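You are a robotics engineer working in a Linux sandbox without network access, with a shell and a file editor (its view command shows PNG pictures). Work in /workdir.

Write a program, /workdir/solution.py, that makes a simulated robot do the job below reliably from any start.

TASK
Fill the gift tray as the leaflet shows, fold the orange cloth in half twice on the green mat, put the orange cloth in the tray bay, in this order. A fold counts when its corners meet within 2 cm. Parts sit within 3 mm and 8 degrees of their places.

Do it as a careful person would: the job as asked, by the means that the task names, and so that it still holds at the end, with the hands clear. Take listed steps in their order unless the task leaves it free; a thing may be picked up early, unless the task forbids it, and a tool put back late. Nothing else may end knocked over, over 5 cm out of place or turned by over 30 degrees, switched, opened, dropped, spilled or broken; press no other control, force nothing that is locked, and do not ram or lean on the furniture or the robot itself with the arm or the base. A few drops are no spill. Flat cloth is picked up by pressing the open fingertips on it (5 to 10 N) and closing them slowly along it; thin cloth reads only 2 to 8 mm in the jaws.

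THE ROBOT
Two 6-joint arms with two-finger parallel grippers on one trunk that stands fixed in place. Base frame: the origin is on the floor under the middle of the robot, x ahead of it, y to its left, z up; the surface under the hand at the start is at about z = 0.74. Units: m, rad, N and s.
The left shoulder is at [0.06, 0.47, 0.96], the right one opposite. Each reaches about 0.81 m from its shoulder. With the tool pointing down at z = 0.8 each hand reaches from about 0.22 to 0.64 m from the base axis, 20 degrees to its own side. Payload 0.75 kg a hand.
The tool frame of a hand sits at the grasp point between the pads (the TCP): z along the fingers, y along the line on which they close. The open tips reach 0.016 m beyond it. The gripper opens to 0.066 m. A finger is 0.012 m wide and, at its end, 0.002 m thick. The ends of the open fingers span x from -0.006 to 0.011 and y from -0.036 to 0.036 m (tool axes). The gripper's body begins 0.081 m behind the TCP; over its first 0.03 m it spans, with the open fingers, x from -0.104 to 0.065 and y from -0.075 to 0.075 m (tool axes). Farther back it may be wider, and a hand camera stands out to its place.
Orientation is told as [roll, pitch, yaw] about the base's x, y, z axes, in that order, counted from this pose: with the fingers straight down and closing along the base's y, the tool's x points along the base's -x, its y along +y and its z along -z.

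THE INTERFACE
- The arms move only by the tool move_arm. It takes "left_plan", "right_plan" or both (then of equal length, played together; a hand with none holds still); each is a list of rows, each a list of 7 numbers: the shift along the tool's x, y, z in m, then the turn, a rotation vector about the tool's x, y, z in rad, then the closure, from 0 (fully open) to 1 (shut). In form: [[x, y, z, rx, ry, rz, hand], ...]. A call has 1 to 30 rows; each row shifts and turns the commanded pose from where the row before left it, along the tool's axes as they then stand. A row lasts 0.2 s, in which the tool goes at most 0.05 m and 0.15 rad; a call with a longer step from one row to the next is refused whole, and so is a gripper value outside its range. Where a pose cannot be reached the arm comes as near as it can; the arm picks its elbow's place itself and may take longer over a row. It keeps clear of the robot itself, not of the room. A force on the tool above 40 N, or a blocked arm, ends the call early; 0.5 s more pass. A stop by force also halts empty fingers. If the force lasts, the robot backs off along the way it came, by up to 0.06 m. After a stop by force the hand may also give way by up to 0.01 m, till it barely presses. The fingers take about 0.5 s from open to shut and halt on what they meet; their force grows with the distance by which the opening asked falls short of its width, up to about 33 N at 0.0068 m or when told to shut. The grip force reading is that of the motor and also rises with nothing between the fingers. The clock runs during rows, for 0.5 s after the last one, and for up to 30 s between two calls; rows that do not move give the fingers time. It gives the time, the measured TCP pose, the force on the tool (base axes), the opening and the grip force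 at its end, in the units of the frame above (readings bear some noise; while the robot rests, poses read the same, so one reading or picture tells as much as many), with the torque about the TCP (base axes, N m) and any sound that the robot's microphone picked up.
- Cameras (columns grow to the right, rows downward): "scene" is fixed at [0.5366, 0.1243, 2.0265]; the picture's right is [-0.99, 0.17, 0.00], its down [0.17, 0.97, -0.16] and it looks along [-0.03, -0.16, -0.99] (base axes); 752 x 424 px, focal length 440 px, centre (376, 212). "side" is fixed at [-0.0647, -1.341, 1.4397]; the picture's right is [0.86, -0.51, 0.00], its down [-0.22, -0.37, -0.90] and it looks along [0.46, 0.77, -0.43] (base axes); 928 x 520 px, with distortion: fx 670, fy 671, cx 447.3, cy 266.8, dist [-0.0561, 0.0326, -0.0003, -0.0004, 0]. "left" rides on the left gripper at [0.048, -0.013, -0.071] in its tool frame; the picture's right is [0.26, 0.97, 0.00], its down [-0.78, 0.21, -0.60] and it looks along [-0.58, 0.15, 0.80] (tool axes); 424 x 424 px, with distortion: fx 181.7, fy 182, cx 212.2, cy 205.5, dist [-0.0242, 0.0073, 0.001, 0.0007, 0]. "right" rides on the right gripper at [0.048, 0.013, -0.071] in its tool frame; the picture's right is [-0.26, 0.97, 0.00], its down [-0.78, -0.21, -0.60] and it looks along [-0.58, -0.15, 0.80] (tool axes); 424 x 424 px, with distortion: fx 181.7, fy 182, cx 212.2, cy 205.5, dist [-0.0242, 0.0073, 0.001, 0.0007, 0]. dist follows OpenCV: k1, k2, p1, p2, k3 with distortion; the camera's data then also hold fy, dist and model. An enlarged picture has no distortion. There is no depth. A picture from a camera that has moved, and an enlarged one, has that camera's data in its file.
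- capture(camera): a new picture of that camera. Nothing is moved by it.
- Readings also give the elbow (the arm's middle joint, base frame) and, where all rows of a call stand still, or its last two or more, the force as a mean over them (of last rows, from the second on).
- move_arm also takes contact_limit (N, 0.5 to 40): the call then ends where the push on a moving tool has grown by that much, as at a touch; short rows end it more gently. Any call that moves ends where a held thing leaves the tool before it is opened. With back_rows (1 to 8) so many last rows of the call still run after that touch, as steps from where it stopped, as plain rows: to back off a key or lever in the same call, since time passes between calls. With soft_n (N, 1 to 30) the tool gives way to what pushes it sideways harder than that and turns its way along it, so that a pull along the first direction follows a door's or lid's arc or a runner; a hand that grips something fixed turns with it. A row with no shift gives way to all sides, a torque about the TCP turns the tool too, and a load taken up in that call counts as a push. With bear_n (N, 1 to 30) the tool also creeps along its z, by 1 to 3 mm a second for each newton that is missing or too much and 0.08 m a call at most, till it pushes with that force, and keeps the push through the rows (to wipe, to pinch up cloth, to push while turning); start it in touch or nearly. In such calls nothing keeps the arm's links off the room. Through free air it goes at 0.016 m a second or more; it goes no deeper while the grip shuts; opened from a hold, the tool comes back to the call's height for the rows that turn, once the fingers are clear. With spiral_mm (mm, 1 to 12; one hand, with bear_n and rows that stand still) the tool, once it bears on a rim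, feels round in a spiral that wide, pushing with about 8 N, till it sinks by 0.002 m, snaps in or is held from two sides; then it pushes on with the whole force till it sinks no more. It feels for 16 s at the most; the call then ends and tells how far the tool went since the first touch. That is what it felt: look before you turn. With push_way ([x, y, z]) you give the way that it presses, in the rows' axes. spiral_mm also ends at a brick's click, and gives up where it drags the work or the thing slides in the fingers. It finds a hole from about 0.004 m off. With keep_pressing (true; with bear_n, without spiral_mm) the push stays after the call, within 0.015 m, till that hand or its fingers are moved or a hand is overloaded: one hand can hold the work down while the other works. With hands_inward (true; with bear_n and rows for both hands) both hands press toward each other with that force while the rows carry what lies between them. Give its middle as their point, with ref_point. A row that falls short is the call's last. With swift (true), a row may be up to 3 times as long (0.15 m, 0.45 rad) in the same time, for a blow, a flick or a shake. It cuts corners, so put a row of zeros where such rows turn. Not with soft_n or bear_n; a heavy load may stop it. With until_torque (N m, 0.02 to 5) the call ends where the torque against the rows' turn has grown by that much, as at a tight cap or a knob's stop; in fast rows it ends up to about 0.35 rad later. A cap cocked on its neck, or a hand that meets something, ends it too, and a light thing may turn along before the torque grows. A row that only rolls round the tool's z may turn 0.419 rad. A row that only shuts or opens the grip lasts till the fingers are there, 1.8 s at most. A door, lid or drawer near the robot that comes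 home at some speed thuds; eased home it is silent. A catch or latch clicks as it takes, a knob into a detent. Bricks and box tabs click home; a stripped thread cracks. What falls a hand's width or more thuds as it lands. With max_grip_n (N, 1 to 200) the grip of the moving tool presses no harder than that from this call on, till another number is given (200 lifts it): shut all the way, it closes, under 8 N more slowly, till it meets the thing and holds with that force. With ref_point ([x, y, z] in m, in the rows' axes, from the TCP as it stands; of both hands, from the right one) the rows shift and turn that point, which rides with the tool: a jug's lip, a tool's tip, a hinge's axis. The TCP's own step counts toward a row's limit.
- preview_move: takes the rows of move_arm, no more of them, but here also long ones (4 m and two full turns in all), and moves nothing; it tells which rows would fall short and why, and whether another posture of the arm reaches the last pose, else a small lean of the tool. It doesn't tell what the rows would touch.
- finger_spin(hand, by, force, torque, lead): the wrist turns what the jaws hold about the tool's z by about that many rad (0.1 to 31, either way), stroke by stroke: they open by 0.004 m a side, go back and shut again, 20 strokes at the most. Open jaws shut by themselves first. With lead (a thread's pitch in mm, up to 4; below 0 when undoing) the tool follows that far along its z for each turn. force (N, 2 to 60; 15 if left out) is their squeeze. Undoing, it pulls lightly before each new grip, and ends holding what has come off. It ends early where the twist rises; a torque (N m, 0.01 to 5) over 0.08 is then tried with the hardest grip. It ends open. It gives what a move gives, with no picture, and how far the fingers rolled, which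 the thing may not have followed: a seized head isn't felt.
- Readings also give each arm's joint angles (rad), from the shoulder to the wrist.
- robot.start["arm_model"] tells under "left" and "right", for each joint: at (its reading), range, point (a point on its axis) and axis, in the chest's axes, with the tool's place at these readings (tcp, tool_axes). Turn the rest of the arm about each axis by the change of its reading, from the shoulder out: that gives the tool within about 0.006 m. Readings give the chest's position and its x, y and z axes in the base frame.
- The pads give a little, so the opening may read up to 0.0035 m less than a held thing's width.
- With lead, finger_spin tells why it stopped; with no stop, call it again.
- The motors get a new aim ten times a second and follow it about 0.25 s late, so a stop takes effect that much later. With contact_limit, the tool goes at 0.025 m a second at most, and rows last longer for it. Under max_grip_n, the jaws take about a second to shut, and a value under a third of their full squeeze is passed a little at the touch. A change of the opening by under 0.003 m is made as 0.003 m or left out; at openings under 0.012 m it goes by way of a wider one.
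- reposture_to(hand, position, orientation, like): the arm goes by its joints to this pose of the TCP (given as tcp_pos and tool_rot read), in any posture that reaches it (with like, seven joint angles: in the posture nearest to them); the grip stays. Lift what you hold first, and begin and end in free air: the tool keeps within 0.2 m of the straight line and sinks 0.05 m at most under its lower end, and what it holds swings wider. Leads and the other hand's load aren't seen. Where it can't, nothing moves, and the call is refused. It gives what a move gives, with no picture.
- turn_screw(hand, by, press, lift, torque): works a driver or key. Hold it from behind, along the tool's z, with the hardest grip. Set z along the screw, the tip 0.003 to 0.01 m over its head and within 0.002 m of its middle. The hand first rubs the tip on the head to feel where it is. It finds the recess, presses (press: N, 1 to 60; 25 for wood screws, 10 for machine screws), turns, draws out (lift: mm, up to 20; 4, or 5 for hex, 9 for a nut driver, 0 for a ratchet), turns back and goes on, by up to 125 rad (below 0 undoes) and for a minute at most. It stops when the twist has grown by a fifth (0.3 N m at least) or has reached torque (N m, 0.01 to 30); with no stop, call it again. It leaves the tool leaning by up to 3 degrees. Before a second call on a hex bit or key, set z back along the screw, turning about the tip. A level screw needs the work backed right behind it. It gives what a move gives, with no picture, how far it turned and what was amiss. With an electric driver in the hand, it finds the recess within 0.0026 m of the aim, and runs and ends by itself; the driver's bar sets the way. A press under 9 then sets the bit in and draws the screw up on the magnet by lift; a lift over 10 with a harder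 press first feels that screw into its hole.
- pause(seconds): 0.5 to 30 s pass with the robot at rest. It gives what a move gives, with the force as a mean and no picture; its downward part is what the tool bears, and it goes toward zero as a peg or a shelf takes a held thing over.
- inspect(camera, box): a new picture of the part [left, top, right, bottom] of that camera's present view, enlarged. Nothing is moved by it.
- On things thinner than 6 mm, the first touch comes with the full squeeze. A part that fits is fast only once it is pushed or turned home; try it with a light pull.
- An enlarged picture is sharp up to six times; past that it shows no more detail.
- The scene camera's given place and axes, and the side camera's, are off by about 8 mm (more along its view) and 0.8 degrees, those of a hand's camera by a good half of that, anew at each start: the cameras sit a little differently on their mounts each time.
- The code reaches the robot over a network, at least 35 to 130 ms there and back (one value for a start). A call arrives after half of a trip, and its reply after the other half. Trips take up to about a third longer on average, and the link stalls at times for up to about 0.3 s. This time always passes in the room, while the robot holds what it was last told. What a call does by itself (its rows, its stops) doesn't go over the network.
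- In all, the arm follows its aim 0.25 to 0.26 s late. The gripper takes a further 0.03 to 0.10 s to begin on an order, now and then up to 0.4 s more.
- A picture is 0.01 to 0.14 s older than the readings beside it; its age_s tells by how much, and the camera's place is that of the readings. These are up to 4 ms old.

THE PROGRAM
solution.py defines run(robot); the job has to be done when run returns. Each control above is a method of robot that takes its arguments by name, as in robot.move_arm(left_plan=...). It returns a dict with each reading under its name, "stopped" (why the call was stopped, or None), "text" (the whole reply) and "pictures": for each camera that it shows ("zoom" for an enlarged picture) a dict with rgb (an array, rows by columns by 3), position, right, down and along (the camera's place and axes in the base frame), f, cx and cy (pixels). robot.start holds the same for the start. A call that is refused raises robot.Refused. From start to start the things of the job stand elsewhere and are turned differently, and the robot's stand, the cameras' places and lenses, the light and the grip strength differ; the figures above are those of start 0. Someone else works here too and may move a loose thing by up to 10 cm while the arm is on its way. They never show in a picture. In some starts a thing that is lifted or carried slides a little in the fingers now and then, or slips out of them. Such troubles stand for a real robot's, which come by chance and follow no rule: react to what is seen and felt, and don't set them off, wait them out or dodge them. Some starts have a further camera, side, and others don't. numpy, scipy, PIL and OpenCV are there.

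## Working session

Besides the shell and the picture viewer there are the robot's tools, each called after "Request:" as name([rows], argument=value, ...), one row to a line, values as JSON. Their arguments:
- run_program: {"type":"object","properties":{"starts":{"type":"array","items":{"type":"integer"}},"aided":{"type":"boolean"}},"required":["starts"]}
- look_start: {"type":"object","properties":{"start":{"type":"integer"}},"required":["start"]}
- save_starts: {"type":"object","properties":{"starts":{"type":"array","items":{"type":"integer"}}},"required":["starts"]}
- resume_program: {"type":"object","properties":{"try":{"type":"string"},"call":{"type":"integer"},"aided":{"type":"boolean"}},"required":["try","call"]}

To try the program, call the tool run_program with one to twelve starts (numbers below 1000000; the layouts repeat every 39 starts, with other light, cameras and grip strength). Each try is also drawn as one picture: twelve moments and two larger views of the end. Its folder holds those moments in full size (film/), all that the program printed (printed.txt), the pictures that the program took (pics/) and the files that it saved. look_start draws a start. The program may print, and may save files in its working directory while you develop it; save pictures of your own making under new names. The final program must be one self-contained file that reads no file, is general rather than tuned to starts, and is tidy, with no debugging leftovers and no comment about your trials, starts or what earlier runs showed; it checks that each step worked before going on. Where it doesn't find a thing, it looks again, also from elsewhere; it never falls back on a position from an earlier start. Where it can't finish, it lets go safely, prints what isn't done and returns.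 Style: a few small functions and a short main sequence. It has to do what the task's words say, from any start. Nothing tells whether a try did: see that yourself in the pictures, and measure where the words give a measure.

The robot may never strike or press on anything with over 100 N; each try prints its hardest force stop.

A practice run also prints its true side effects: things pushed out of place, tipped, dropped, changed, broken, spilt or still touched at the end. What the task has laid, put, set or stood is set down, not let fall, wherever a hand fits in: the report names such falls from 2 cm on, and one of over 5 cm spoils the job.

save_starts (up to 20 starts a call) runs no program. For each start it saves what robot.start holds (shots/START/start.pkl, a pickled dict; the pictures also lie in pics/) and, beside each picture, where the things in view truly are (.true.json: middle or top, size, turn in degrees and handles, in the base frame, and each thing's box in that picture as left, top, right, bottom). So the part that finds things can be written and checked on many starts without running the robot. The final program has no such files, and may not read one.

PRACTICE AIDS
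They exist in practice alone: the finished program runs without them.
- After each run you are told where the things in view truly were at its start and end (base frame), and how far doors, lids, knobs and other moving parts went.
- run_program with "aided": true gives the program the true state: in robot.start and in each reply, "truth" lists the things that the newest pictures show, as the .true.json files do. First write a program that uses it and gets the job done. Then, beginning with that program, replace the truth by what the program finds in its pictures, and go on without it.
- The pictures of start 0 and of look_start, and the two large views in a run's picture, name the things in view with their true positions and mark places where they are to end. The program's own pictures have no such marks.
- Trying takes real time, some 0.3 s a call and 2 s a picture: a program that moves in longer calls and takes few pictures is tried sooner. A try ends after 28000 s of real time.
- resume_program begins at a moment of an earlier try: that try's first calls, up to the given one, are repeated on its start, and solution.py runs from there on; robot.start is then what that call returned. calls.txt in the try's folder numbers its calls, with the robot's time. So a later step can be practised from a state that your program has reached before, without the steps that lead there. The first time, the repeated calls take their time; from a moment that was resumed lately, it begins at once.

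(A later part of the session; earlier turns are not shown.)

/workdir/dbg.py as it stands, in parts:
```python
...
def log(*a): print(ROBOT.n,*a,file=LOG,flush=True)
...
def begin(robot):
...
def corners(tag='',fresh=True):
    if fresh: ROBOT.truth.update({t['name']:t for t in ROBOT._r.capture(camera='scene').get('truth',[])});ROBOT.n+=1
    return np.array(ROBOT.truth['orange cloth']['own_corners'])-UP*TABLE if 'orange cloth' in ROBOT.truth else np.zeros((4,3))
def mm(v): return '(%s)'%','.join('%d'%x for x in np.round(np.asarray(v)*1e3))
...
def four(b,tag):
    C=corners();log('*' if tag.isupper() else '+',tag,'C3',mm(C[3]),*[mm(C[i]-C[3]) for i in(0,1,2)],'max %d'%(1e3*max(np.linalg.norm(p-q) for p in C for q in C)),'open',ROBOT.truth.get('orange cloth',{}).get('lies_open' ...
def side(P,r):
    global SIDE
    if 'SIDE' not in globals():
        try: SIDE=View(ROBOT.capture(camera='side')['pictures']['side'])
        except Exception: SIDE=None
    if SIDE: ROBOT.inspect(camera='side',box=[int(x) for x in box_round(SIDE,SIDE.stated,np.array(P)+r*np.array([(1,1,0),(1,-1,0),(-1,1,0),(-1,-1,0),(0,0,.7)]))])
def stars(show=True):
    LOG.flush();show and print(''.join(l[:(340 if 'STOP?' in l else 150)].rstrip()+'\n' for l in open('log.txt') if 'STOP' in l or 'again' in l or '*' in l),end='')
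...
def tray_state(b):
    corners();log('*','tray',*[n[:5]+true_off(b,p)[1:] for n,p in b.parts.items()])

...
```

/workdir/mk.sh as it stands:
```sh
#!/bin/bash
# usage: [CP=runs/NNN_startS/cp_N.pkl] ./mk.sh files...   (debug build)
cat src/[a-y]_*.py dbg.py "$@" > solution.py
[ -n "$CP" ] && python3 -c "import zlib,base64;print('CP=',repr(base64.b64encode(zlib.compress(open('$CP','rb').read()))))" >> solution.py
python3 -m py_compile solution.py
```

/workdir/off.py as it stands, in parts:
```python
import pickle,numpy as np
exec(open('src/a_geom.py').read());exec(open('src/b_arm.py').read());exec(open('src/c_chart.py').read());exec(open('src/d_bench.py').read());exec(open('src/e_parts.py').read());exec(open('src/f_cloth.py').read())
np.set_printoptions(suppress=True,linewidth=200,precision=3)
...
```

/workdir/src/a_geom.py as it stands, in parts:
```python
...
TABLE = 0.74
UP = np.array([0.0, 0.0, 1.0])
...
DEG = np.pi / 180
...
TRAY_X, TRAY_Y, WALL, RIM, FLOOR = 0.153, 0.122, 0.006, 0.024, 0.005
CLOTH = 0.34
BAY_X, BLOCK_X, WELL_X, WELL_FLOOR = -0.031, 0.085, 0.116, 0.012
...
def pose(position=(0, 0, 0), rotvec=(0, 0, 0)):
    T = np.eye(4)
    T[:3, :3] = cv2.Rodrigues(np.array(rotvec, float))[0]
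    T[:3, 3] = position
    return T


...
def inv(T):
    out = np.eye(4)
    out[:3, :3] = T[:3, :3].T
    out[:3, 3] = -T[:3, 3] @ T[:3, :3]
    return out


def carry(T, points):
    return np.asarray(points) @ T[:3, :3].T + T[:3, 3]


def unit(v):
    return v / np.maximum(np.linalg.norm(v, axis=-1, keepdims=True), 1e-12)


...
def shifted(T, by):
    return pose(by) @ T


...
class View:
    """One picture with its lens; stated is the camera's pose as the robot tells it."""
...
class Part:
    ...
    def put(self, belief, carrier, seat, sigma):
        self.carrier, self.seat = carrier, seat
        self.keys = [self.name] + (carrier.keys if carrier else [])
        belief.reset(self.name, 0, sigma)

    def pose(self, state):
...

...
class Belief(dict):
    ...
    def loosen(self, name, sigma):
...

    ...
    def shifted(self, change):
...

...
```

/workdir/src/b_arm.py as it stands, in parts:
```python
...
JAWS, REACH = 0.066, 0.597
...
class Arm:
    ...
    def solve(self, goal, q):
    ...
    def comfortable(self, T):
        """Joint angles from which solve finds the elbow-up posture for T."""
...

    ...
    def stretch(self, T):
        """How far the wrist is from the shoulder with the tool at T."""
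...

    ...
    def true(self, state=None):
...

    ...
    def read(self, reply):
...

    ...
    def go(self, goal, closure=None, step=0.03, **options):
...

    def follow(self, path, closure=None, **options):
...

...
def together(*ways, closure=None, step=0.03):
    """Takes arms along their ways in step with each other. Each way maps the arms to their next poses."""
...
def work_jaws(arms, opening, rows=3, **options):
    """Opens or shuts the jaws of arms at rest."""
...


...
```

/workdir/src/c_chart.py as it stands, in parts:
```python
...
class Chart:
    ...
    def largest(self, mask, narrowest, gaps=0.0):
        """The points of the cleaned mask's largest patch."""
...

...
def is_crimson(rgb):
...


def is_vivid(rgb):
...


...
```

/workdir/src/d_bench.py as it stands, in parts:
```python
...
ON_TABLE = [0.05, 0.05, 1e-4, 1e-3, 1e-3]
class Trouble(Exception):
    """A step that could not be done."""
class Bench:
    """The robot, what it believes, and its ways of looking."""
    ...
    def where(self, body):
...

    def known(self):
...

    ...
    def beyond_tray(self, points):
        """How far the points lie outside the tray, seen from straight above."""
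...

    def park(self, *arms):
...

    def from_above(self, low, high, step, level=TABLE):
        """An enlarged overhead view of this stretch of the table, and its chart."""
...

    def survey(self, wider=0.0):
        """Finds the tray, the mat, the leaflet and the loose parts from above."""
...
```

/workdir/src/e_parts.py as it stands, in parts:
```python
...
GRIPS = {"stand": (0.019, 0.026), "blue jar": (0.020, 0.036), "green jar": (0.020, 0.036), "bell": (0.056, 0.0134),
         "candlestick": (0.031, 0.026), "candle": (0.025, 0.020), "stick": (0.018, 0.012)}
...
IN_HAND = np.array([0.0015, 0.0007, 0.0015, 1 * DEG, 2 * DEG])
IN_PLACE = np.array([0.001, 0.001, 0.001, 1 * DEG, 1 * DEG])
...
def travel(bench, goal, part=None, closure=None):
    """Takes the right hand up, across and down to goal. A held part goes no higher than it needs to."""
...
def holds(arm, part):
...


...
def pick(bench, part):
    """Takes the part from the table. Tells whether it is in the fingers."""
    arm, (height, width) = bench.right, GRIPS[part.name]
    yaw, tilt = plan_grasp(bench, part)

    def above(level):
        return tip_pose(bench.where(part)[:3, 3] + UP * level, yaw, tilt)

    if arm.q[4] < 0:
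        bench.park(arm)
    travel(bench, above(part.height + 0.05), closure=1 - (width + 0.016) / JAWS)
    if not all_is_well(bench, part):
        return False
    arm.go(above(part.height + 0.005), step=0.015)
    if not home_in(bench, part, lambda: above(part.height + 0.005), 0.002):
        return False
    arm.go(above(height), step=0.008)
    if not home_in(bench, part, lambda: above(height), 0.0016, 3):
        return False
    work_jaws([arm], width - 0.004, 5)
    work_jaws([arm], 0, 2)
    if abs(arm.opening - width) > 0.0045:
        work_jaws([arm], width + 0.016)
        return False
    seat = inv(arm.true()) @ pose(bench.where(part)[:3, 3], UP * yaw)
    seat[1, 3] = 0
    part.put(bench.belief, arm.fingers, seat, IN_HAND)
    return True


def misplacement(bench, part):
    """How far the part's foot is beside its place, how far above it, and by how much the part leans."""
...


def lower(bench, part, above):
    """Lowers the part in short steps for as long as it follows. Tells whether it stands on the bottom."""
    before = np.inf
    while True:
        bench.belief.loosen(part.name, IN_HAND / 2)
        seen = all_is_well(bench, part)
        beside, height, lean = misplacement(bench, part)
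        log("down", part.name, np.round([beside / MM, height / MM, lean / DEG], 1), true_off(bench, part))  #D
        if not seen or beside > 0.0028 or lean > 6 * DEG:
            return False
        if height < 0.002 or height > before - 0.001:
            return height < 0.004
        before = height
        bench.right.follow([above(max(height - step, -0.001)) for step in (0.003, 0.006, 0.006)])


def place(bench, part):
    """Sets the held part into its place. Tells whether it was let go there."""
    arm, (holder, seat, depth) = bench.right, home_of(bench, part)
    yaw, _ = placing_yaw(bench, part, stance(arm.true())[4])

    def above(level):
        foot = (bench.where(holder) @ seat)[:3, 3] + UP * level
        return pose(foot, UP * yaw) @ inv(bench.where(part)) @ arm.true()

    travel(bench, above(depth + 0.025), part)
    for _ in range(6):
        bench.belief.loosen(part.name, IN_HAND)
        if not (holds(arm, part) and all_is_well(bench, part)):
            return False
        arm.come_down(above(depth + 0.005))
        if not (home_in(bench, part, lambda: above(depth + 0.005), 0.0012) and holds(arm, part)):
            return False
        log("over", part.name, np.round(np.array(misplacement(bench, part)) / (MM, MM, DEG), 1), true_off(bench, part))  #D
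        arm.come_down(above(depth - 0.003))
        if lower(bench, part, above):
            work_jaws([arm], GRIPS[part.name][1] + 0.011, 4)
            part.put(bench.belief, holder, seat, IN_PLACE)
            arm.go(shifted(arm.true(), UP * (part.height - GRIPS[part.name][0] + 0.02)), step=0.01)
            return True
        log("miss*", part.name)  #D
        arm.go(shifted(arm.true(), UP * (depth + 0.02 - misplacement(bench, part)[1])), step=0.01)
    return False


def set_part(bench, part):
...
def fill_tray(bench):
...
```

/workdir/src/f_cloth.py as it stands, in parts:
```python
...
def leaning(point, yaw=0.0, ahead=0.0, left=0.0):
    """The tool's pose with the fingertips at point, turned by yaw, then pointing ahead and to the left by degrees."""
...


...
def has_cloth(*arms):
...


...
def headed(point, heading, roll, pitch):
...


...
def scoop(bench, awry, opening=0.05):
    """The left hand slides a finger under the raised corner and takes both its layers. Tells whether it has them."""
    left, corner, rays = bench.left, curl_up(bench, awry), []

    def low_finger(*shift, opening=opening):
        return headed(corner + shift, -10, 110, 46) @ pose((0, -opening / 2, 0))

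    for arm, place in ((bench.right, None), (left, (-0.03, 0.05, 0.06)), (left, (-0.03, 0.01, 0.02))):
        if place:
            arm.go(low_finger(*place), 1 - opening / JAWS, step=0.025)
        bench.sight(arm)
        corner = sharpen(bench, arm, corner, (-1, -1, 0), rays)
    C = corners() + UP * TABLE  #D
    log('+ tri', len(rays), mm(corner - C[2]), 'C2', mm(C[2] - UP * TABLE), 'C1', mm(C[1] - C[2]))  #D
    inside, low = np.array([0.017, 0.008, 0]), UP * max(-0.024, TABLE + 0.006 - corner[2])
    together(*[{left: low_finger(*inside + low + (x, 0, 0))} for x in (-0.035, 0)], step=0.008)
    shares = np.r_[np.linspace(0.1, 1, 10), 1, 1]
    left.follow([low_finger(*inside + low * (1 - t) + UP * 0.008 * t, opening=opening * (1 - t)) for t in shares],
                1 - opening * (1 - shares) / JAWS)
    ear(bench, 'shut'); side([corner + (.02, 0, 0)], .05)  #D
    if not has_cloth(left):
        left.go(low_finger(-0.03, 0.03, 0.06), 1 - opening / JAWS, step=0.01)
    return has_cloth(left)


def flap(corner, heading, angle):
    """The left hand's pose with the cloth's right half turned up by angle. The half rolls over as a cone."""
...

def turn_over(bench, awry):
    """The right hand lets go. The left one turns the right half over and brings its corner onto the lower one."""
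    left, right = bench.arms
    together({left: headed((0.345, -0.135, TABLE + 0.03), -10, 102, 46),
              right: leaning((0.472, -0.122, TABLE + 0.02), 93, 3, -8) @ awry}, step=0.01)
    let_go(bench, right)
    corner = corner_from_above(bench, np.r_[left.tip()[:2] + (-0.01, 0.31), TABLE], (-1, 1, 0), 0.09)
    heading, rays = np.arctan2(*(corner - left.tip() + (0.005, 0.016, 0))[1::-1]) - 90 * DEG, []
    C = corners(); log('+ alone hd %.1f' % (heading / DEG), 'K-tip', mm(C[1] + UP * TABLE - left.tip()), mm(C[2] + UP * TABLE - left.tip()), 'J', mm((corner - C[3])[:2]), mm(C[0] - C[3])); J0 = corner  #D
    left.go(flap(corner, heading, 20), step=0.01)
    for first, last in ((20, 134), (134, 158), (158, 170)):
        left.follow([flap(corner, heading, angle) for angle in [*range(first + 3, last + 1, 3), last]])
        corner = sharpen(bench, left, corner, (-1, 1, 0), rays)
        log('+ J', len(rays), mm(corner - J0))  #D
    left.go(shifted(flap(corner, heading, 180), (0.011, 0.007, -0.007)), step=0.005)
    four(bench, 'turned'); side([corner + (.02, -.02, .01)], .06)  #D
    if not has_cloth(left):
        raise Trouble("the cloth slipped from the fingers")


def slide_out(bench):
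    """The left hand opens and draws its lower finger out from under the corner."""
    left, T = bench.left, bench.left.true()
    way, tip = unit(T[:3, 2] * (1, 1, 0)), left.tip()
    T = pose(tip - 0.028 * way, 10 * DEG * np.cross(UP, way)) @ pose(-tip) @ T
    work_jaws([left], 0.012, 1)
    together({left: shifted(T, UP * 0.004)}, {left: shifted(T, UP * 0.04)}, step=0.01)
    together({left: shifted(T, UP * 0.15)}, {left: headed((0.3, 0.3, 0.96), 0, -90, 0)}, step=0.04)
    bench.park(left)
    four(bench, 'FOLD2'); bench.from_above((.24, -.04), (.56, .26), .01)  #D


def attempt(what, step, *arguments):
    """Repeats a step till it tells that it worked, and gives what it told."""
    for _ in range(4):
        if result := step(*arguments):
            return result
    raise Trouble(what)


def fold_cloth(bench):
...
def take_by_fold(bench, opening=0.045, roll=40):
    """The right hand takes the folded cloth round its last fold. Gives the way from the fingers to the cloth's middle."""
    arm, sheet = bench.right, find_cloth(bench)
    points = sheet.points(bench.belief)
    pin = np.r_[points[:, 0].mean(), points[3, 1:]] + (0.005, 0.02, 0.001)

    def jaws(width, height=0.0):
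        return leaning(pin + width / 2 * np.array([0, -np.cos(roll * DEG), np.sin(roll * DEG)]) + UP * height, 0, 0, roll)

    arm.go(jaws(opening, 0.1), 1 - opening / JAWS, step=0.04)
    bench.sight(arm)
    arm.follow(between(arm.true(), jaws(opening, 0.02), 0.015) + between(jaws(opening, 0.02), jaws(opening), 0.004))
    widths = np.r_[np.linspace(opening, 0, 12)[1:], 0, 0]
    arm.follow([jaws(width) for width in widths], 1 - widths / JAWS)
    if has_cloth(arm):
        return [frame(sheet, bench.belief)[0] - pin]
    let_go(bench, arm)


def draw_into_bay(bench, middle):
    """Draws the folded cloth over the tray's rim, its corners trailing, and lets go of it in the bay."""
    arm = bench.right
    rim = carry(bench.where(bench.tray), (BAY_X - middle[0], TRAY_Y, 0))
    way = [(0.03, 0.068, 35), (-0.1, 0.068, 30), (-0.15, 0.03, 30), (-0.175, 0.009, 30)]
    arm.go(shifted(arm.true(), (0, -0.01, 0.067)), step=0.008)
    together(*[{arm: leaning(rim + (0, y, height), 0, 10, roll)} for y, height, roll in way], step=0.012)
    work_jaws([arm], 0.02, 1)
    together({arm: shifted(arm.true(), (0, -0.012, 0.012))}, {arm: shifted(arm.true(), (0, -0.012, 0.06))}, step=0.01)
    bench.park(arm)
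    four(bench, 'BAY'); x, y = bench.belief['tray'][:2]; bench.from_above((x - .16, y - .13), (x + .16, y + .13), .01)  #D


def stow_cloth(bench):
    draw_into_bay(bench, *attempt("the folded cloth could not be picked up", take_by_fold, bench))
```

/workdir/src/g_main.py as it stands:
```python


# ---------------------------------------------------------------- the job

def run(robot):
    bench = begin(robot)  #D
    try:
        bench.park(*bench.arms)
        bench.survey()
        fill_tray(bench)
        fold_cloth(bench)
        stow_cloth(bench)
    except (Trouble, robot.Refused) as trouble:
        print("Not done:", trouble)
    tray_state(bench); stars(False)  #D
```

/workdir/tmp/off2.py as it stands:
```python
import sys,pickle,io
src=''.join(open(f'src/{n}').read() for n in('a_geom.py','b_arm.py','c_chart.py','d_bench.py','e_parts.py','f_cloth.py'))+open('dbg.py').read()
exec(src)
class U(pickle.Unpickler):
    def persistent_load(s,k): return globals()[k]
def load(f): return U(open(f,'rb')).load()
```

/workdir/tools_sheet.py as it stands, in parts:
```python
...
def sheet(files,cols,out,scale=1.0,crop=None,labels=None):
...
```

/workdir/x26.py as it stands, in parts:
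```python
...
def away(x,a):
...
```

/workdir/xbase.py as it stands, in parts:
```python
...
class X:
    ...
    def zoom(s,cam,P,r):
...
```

```bash
cd /workdir; cp src/f_cloth.py old/f_cloth_166.py; cp src/e_parts.py old/e_parts_166.py; grep -n -A16 "^class Part" src/a_geom.py | head -30; python3 - <<'E'
s=open('src/f_cloth.py').read()
s=s.replace("; side([corner + (.02, 0, 0)], .05)","").replace("; side([corner + (.02, -.02, .01)], .06)","")
s=s.replace("(0.011, 0.007, -0.007)","(0.007, 0.013, -0.007)")
s=s.replace('''    if not has_cloth(left):
        raise Trouble("the cloth slipped from the fingers")


def slide_out''','''    if not has_cloth(left):
        raise Trouble("the cloth slipped from the fingers")
    return corner


def slide_out''')
a=s.index('def slide_out(');b=s.index('def attempt(')
s=s[:a]+'''def slide_out(arm, opening=0.036):
    """Lifts the upper finger and draws the lower one out from under the corner."""
    T = arm.true()
    way, tip, rise = unit(T[:3, 2] * (1, 1, 0)), arm.tip(), T[:3, 1] * np.sign(T[2, 1]) * opening / 2 + UP * 0.002
    shares = np.linspace(0, 1, 7)
    arm.follow([shifted(T, rise * share) for share in [*shares[1:], 1]], 1 - shares * opening / JAWS)
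    T = pose(tip - 0.028 * way, 10 * DEG * np.cross(UP, way)) @ pose(rise - tip) @ T
    together({arm: shifted(T, UP * 0.004)}, {arm: shifted(T, UP * 0.05)}, step=0.01)


def pat(bench, arm, corner, roll):
    """Presses the folded cloth's corners down with the fingertips, and takes the hand away."""
    def at(height):
        return {arm: leaning(corner + (0.008, -0.018, height), 0, 0, roll)}

    together(at(0.06), closure=1 - 0.02 / JAWS, step=0.04)
    together(at(0.025), at(0), step=0.008)
    together(at(0.03), step=0.008)
    bench.park(arm)


'''+s[b:]
s=s.replace('''    turn_over(bench, awry)
    slide_out(bench)
''','''    corner = turn_over(bench, awry)
    slide_out(bench.left)
    four(bench, 'out')  #D
    together({bench.left: headed(corner + UP * 0.08, 0, -60, 10)}, step=0.04)
    pat(bench, bench.left, corner, 0)
    four(bench, 'FOLD2'); bench.from_above((.24, -.04), (.56, .26), .01)  #D
''')
s=s.replace('''    points = sheet.points(bench.belief)
    pin =''','''    points = sheet.points(bench.belief)
    if np.linalg.norm(points[:4] - points[4:], axis=1)[1::2].max() > CLOTH / 2 + 0.04:
        raise Trouble("the cloth does not lie folded twice")
    pin =''')
s=s.replace("(-0.175, 0.009, 30)","(-0.181, 0.009, 30)")
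s=s.replace('''    four(bench, 'BAY'); x, y = bench.belief['tray'][:2]; bench.from_above((x - .16, y - .13), (x + .16, y + .13), .01)  #D
''','''    four(bench, 'laid')  #D
''')
a=s.index('def stow_cloth(')
s=s[:a]+'''def corner_in_bay(bench):
    """Checks that the cloth lies in the bay. Gives the place of its loose corners, kept clear of the walls."""
    middle = carry(bench.where(bench.tray), (BAY_X, 0, FLOOR))
    _, chart = bench.from_above(middle[:2] - 0.16, middle[:2] + (0.105, 0.2), 0.001, middle[2])
    points = chart.largest(is_vivid(chart.rgb) & ~is_crimson(chart.rgb), 0.003, 0.025)
    if len(points) < 12000 or bench.beyond_tray(points).max() > 0:
        raise Trouble("the cloth does not lie in the bay")
    return middle + np.clip(points[np.argmax(points @ (-1, 1, 0))] - middle, -0.1, 0.106)


def stow_cloth(bench):
    draw_into_bay(bench, *attempt("the folded cloth could not be picked up", take_by_fold, bench))
    corner = corner_in_bay(bench)
    log('+ bay corner', mm(corner - UP * TABLE - corners()[3]))  #D
    together({bench.right: leaning(corner + UP * 0.2)}, step=0.045)
    pat(bench, bench.right, corner, 15)
    four(bench, 'BAY'); x, y = bench.belief['tray'][:2]; bench.from_above((x - .16, y - .13), (x + .16, y + .13), .01)  #D
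'''
open('src/f_cloth.py','w').write(s)

s=open('src/e_parts.py').read()
s=s.replace('''    seat[1, 3] = 0
''','''    seat[1, 3], part.origin = 0, arm.true() @ seat
''')
s=s.replace("if not seen or beside > 0.0028 or lean > 6 * DEG:","if not seen or beside > (0.005 if height < 0.003 else 0.0028) or lean > 6 * DEG:")
s=s.replace('''def place(bench, part):
    """Sets the held part into its place. Tells whether it was let go there."""''','''def release(bench, part, holder, seat, spread):
    arm, (height, width) = bench.right, GRIPS[part.name]
    work_jaws([arm], width + 0.011, 4)
    part.put(bench.belief, holder, seat, spread)
    arm.go(shifted(arm.true(), UP * (part.height - height + 0.02)), step=0.01)


def put_back(bench, part):
    """Stands the held part where it was taken from, which also sets it upright again."""
    goal = part.origin @ inv(bench.where(part)) @ bench.right.true()
    travel(bench, shifted(goal, UP * 0.015), part)
    bench.right.go(shifted(goal, -UP * 0.002), step=0.004)
    release(bench, part, None, part.origin, ON_TABLE)


def place(bench, part):
    """Sets the held part into its place, or back on the table if it does not go in. Tells whether it went in."""''')
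s=s.replace("    for _ in range(6):\n        bench.belief.loosen(part.name, IN_HAND)\n","    for _ in range(2):\n        bench.belief.loosen(part.name, IN_HAND)\n")
s=s.replace('''            work_jaws([arm], GRIPS[part.name][1] + 0.011, 4)
            part.put(bench.belief, holder, seat, IN_PLACE)
            arm.go(shifted(arm.true(), UP * (part.height - GRIPS[part.name][0] + 0.02)), step=0.01)
''','''            release(bench, part, holder, seat, IN_PLACE)
''')
s=s.replace('''misplacement(bench, part)[1])), step=0.01)
    return False''','''misplacement(bench, part)[1])), step=0.01)
    if holds(arm, part):
        put_back(bench, part)
    return False''')
open('src/e_parts.py','w').write(s)
open('src/g_main.py','w').write('''

# ---------------------------------------------------------------- the job

def withdraw(bench):
    """Sets down whatever the hands hold and takes them away."""
    for part in bench.known():
        if part.carrier is bench.right.fingers and holds(bench.right, part):
            put_back(bench, part)
    for arm in filter(has_cloth, bench.arms):
        arm.go(shifted(arm.true(), UP * min(TABLE + 0.03 - arm.tip()[2], 0)), step=0.01)
        work_jaws([arm], 0.03, 2)
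    bench.park(*bench.arms)


def run(robot):
    bench = Bench(robot) if 0 else begin(robot)  #D
    try:
        bench.park(*bench.arms)
        bench.survey()
        fill_tray(bench)
        fold_cloth(bench)
        stow_cloth(bench)
    except (Trouble, robot.Refused) as trouble:
        print("Not done:", trouble)
        withdraw(bench)
    tray_state(bench); stars(False)  #D
''')
E
sed -i 's/self.seat, self.carrier = None, None/self.seat = self.carrier = self.origin = None/' src/a_geom.py; grep -n "origin\|carrier" src/a_geom.py; sed -n '/^def pick/,/^def misp/p' src/e_parts.py | tail -9
cat > tmp/o4.py <<'E'
exec(open('tmp/off2.py').read())
import glob
b=load('runs/157_start26/cp_236.pkl')
v=View.__new__(View)
import json
f=sorted(glob.glob('runs/166_start26/pics/*zoom.png'))[-1];j=json.load(open(f[:-3]+'json'));j['rgb']=cv2.imread(f)[:,:,::-1].copy()
b.overhead.look=lambda box=None: View(j)
print(corner_in_bay(b))
for arm,c,roll in((b.left,np.array([.33,.17,.74]),0),(b.right,np.array([.3,-.19,.745]),15),(b.right,np.array([.35,-.4,.745]),15),(b.right,np.array([.29,-.39,.745]),15)):
    for h in(0,.06,.2):
        T=leaning(c+UP*h,0,0,roll*(h<.1));print(np.round(arm.solve(T,arm.comfortable(T))/DEG),round(arm.stretch(T),3))
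E
python3 tmp/o4.py
```

```text
169:class Part:
170-    """A turned part on the table, or riding on a carrier: the fingers, the tray or another part."""
171-
172-    def __init__(self, name):
173-        self.name, self.keys, self.carrier, self.seat = name, [name], None, None
174-        self.radii, self.heights = np.array(PROFILES[name], float).T * MM
175-        self.radius, self.height = self.radii.max(), self.heights[-1]
176-        self.levels = np.unique(np.r_[self.heights, np.arange(0, self.height, 0.002)])
177-
178-    def put(self, belief, carrier, seat, sigma):
179-        self.carrier, self.seat = carrier, seat
180-        self.keys = [self.name] + (carrier.keys if carrier else [])
181-        belief.reset(self.name, 0, sigma)
182-
183-    def pose(self, state):
184-        own = self.seat @ nudge(np.r_[state[self.name], 0])
185-        return self.carrier.pose(state) @ own if self.carrier else own
170:    """A turned part on the table, or riding on a carrier: the fingers, the tray or another part."""
173:        self.name, self.keys, self.carrier, self.seat = name, [name], None, None
178:    def put(self, belief, carrier, seat, sigma):
179:        self.carrier, self.seat = carrier, seat
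180:        self.keys = [self.name] + (carrier.keys if carrier else [])
185:        return self.carrier.pose(state) @ own if self.carrier else own
        work_jaws([arm], width + 0.016)
        return False
    seat = inv(arm.true()) @ pose(bench.where(part)[:3, 3], UP * yaw)
    seat[1, 3], part.origin = 0, arm.true() @ seat
    part.put(bench.belief, arm.fingers, seat, IN_HAND)
    return True


def misplacement(bench, part):
[ 0.35048033 -0.34299234  0.745     ]
[ 48.  32. 107.   0.  41.  48.] 0.406
[ 48.  24. 106.   0.  50.  48.] 0.41
[48. 12. 95.  0. 74. 48.] 0.451
[ 43.  24. 125.  28.  24.  17.] 0.331
[ 43.  14. 124.  20.  34.  26.] 0.335
[ 49.   5. 103.   0.  72.  49.] 0.423
[  3.  20. 133.  31.  30. -25.] 0.294
[  3.   9. 132.  23.  41. -15.] 0.299
[ 13.  -7. 118.   0.  70.  13.] 0.363
[  6.  14. 146.  40.  24. -31.] 0.235
[  6.   0. 144.  26.  36. -15.] 0.241
[ 19. -18. 128.   0.  70.  19.] 0.319
```

```bash
cd /workdir; sed -i 's/self.name, self.keys, self.carrier, self.seat = name, \[name\], None, None/self.name, self.keys = name, [name]\n        self.carrier = self.seat = self.origin = None/' src/a_geom.py; sed -i 's/    bench = Bench(robot) if 0 else begin(robot)  #D/    bench = begin(robot)  #D/' src/g_main.py; ./mk.sh; python3 -m pyflakes solution.py 2>/dev/null | head
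```

```text
(no output)
```

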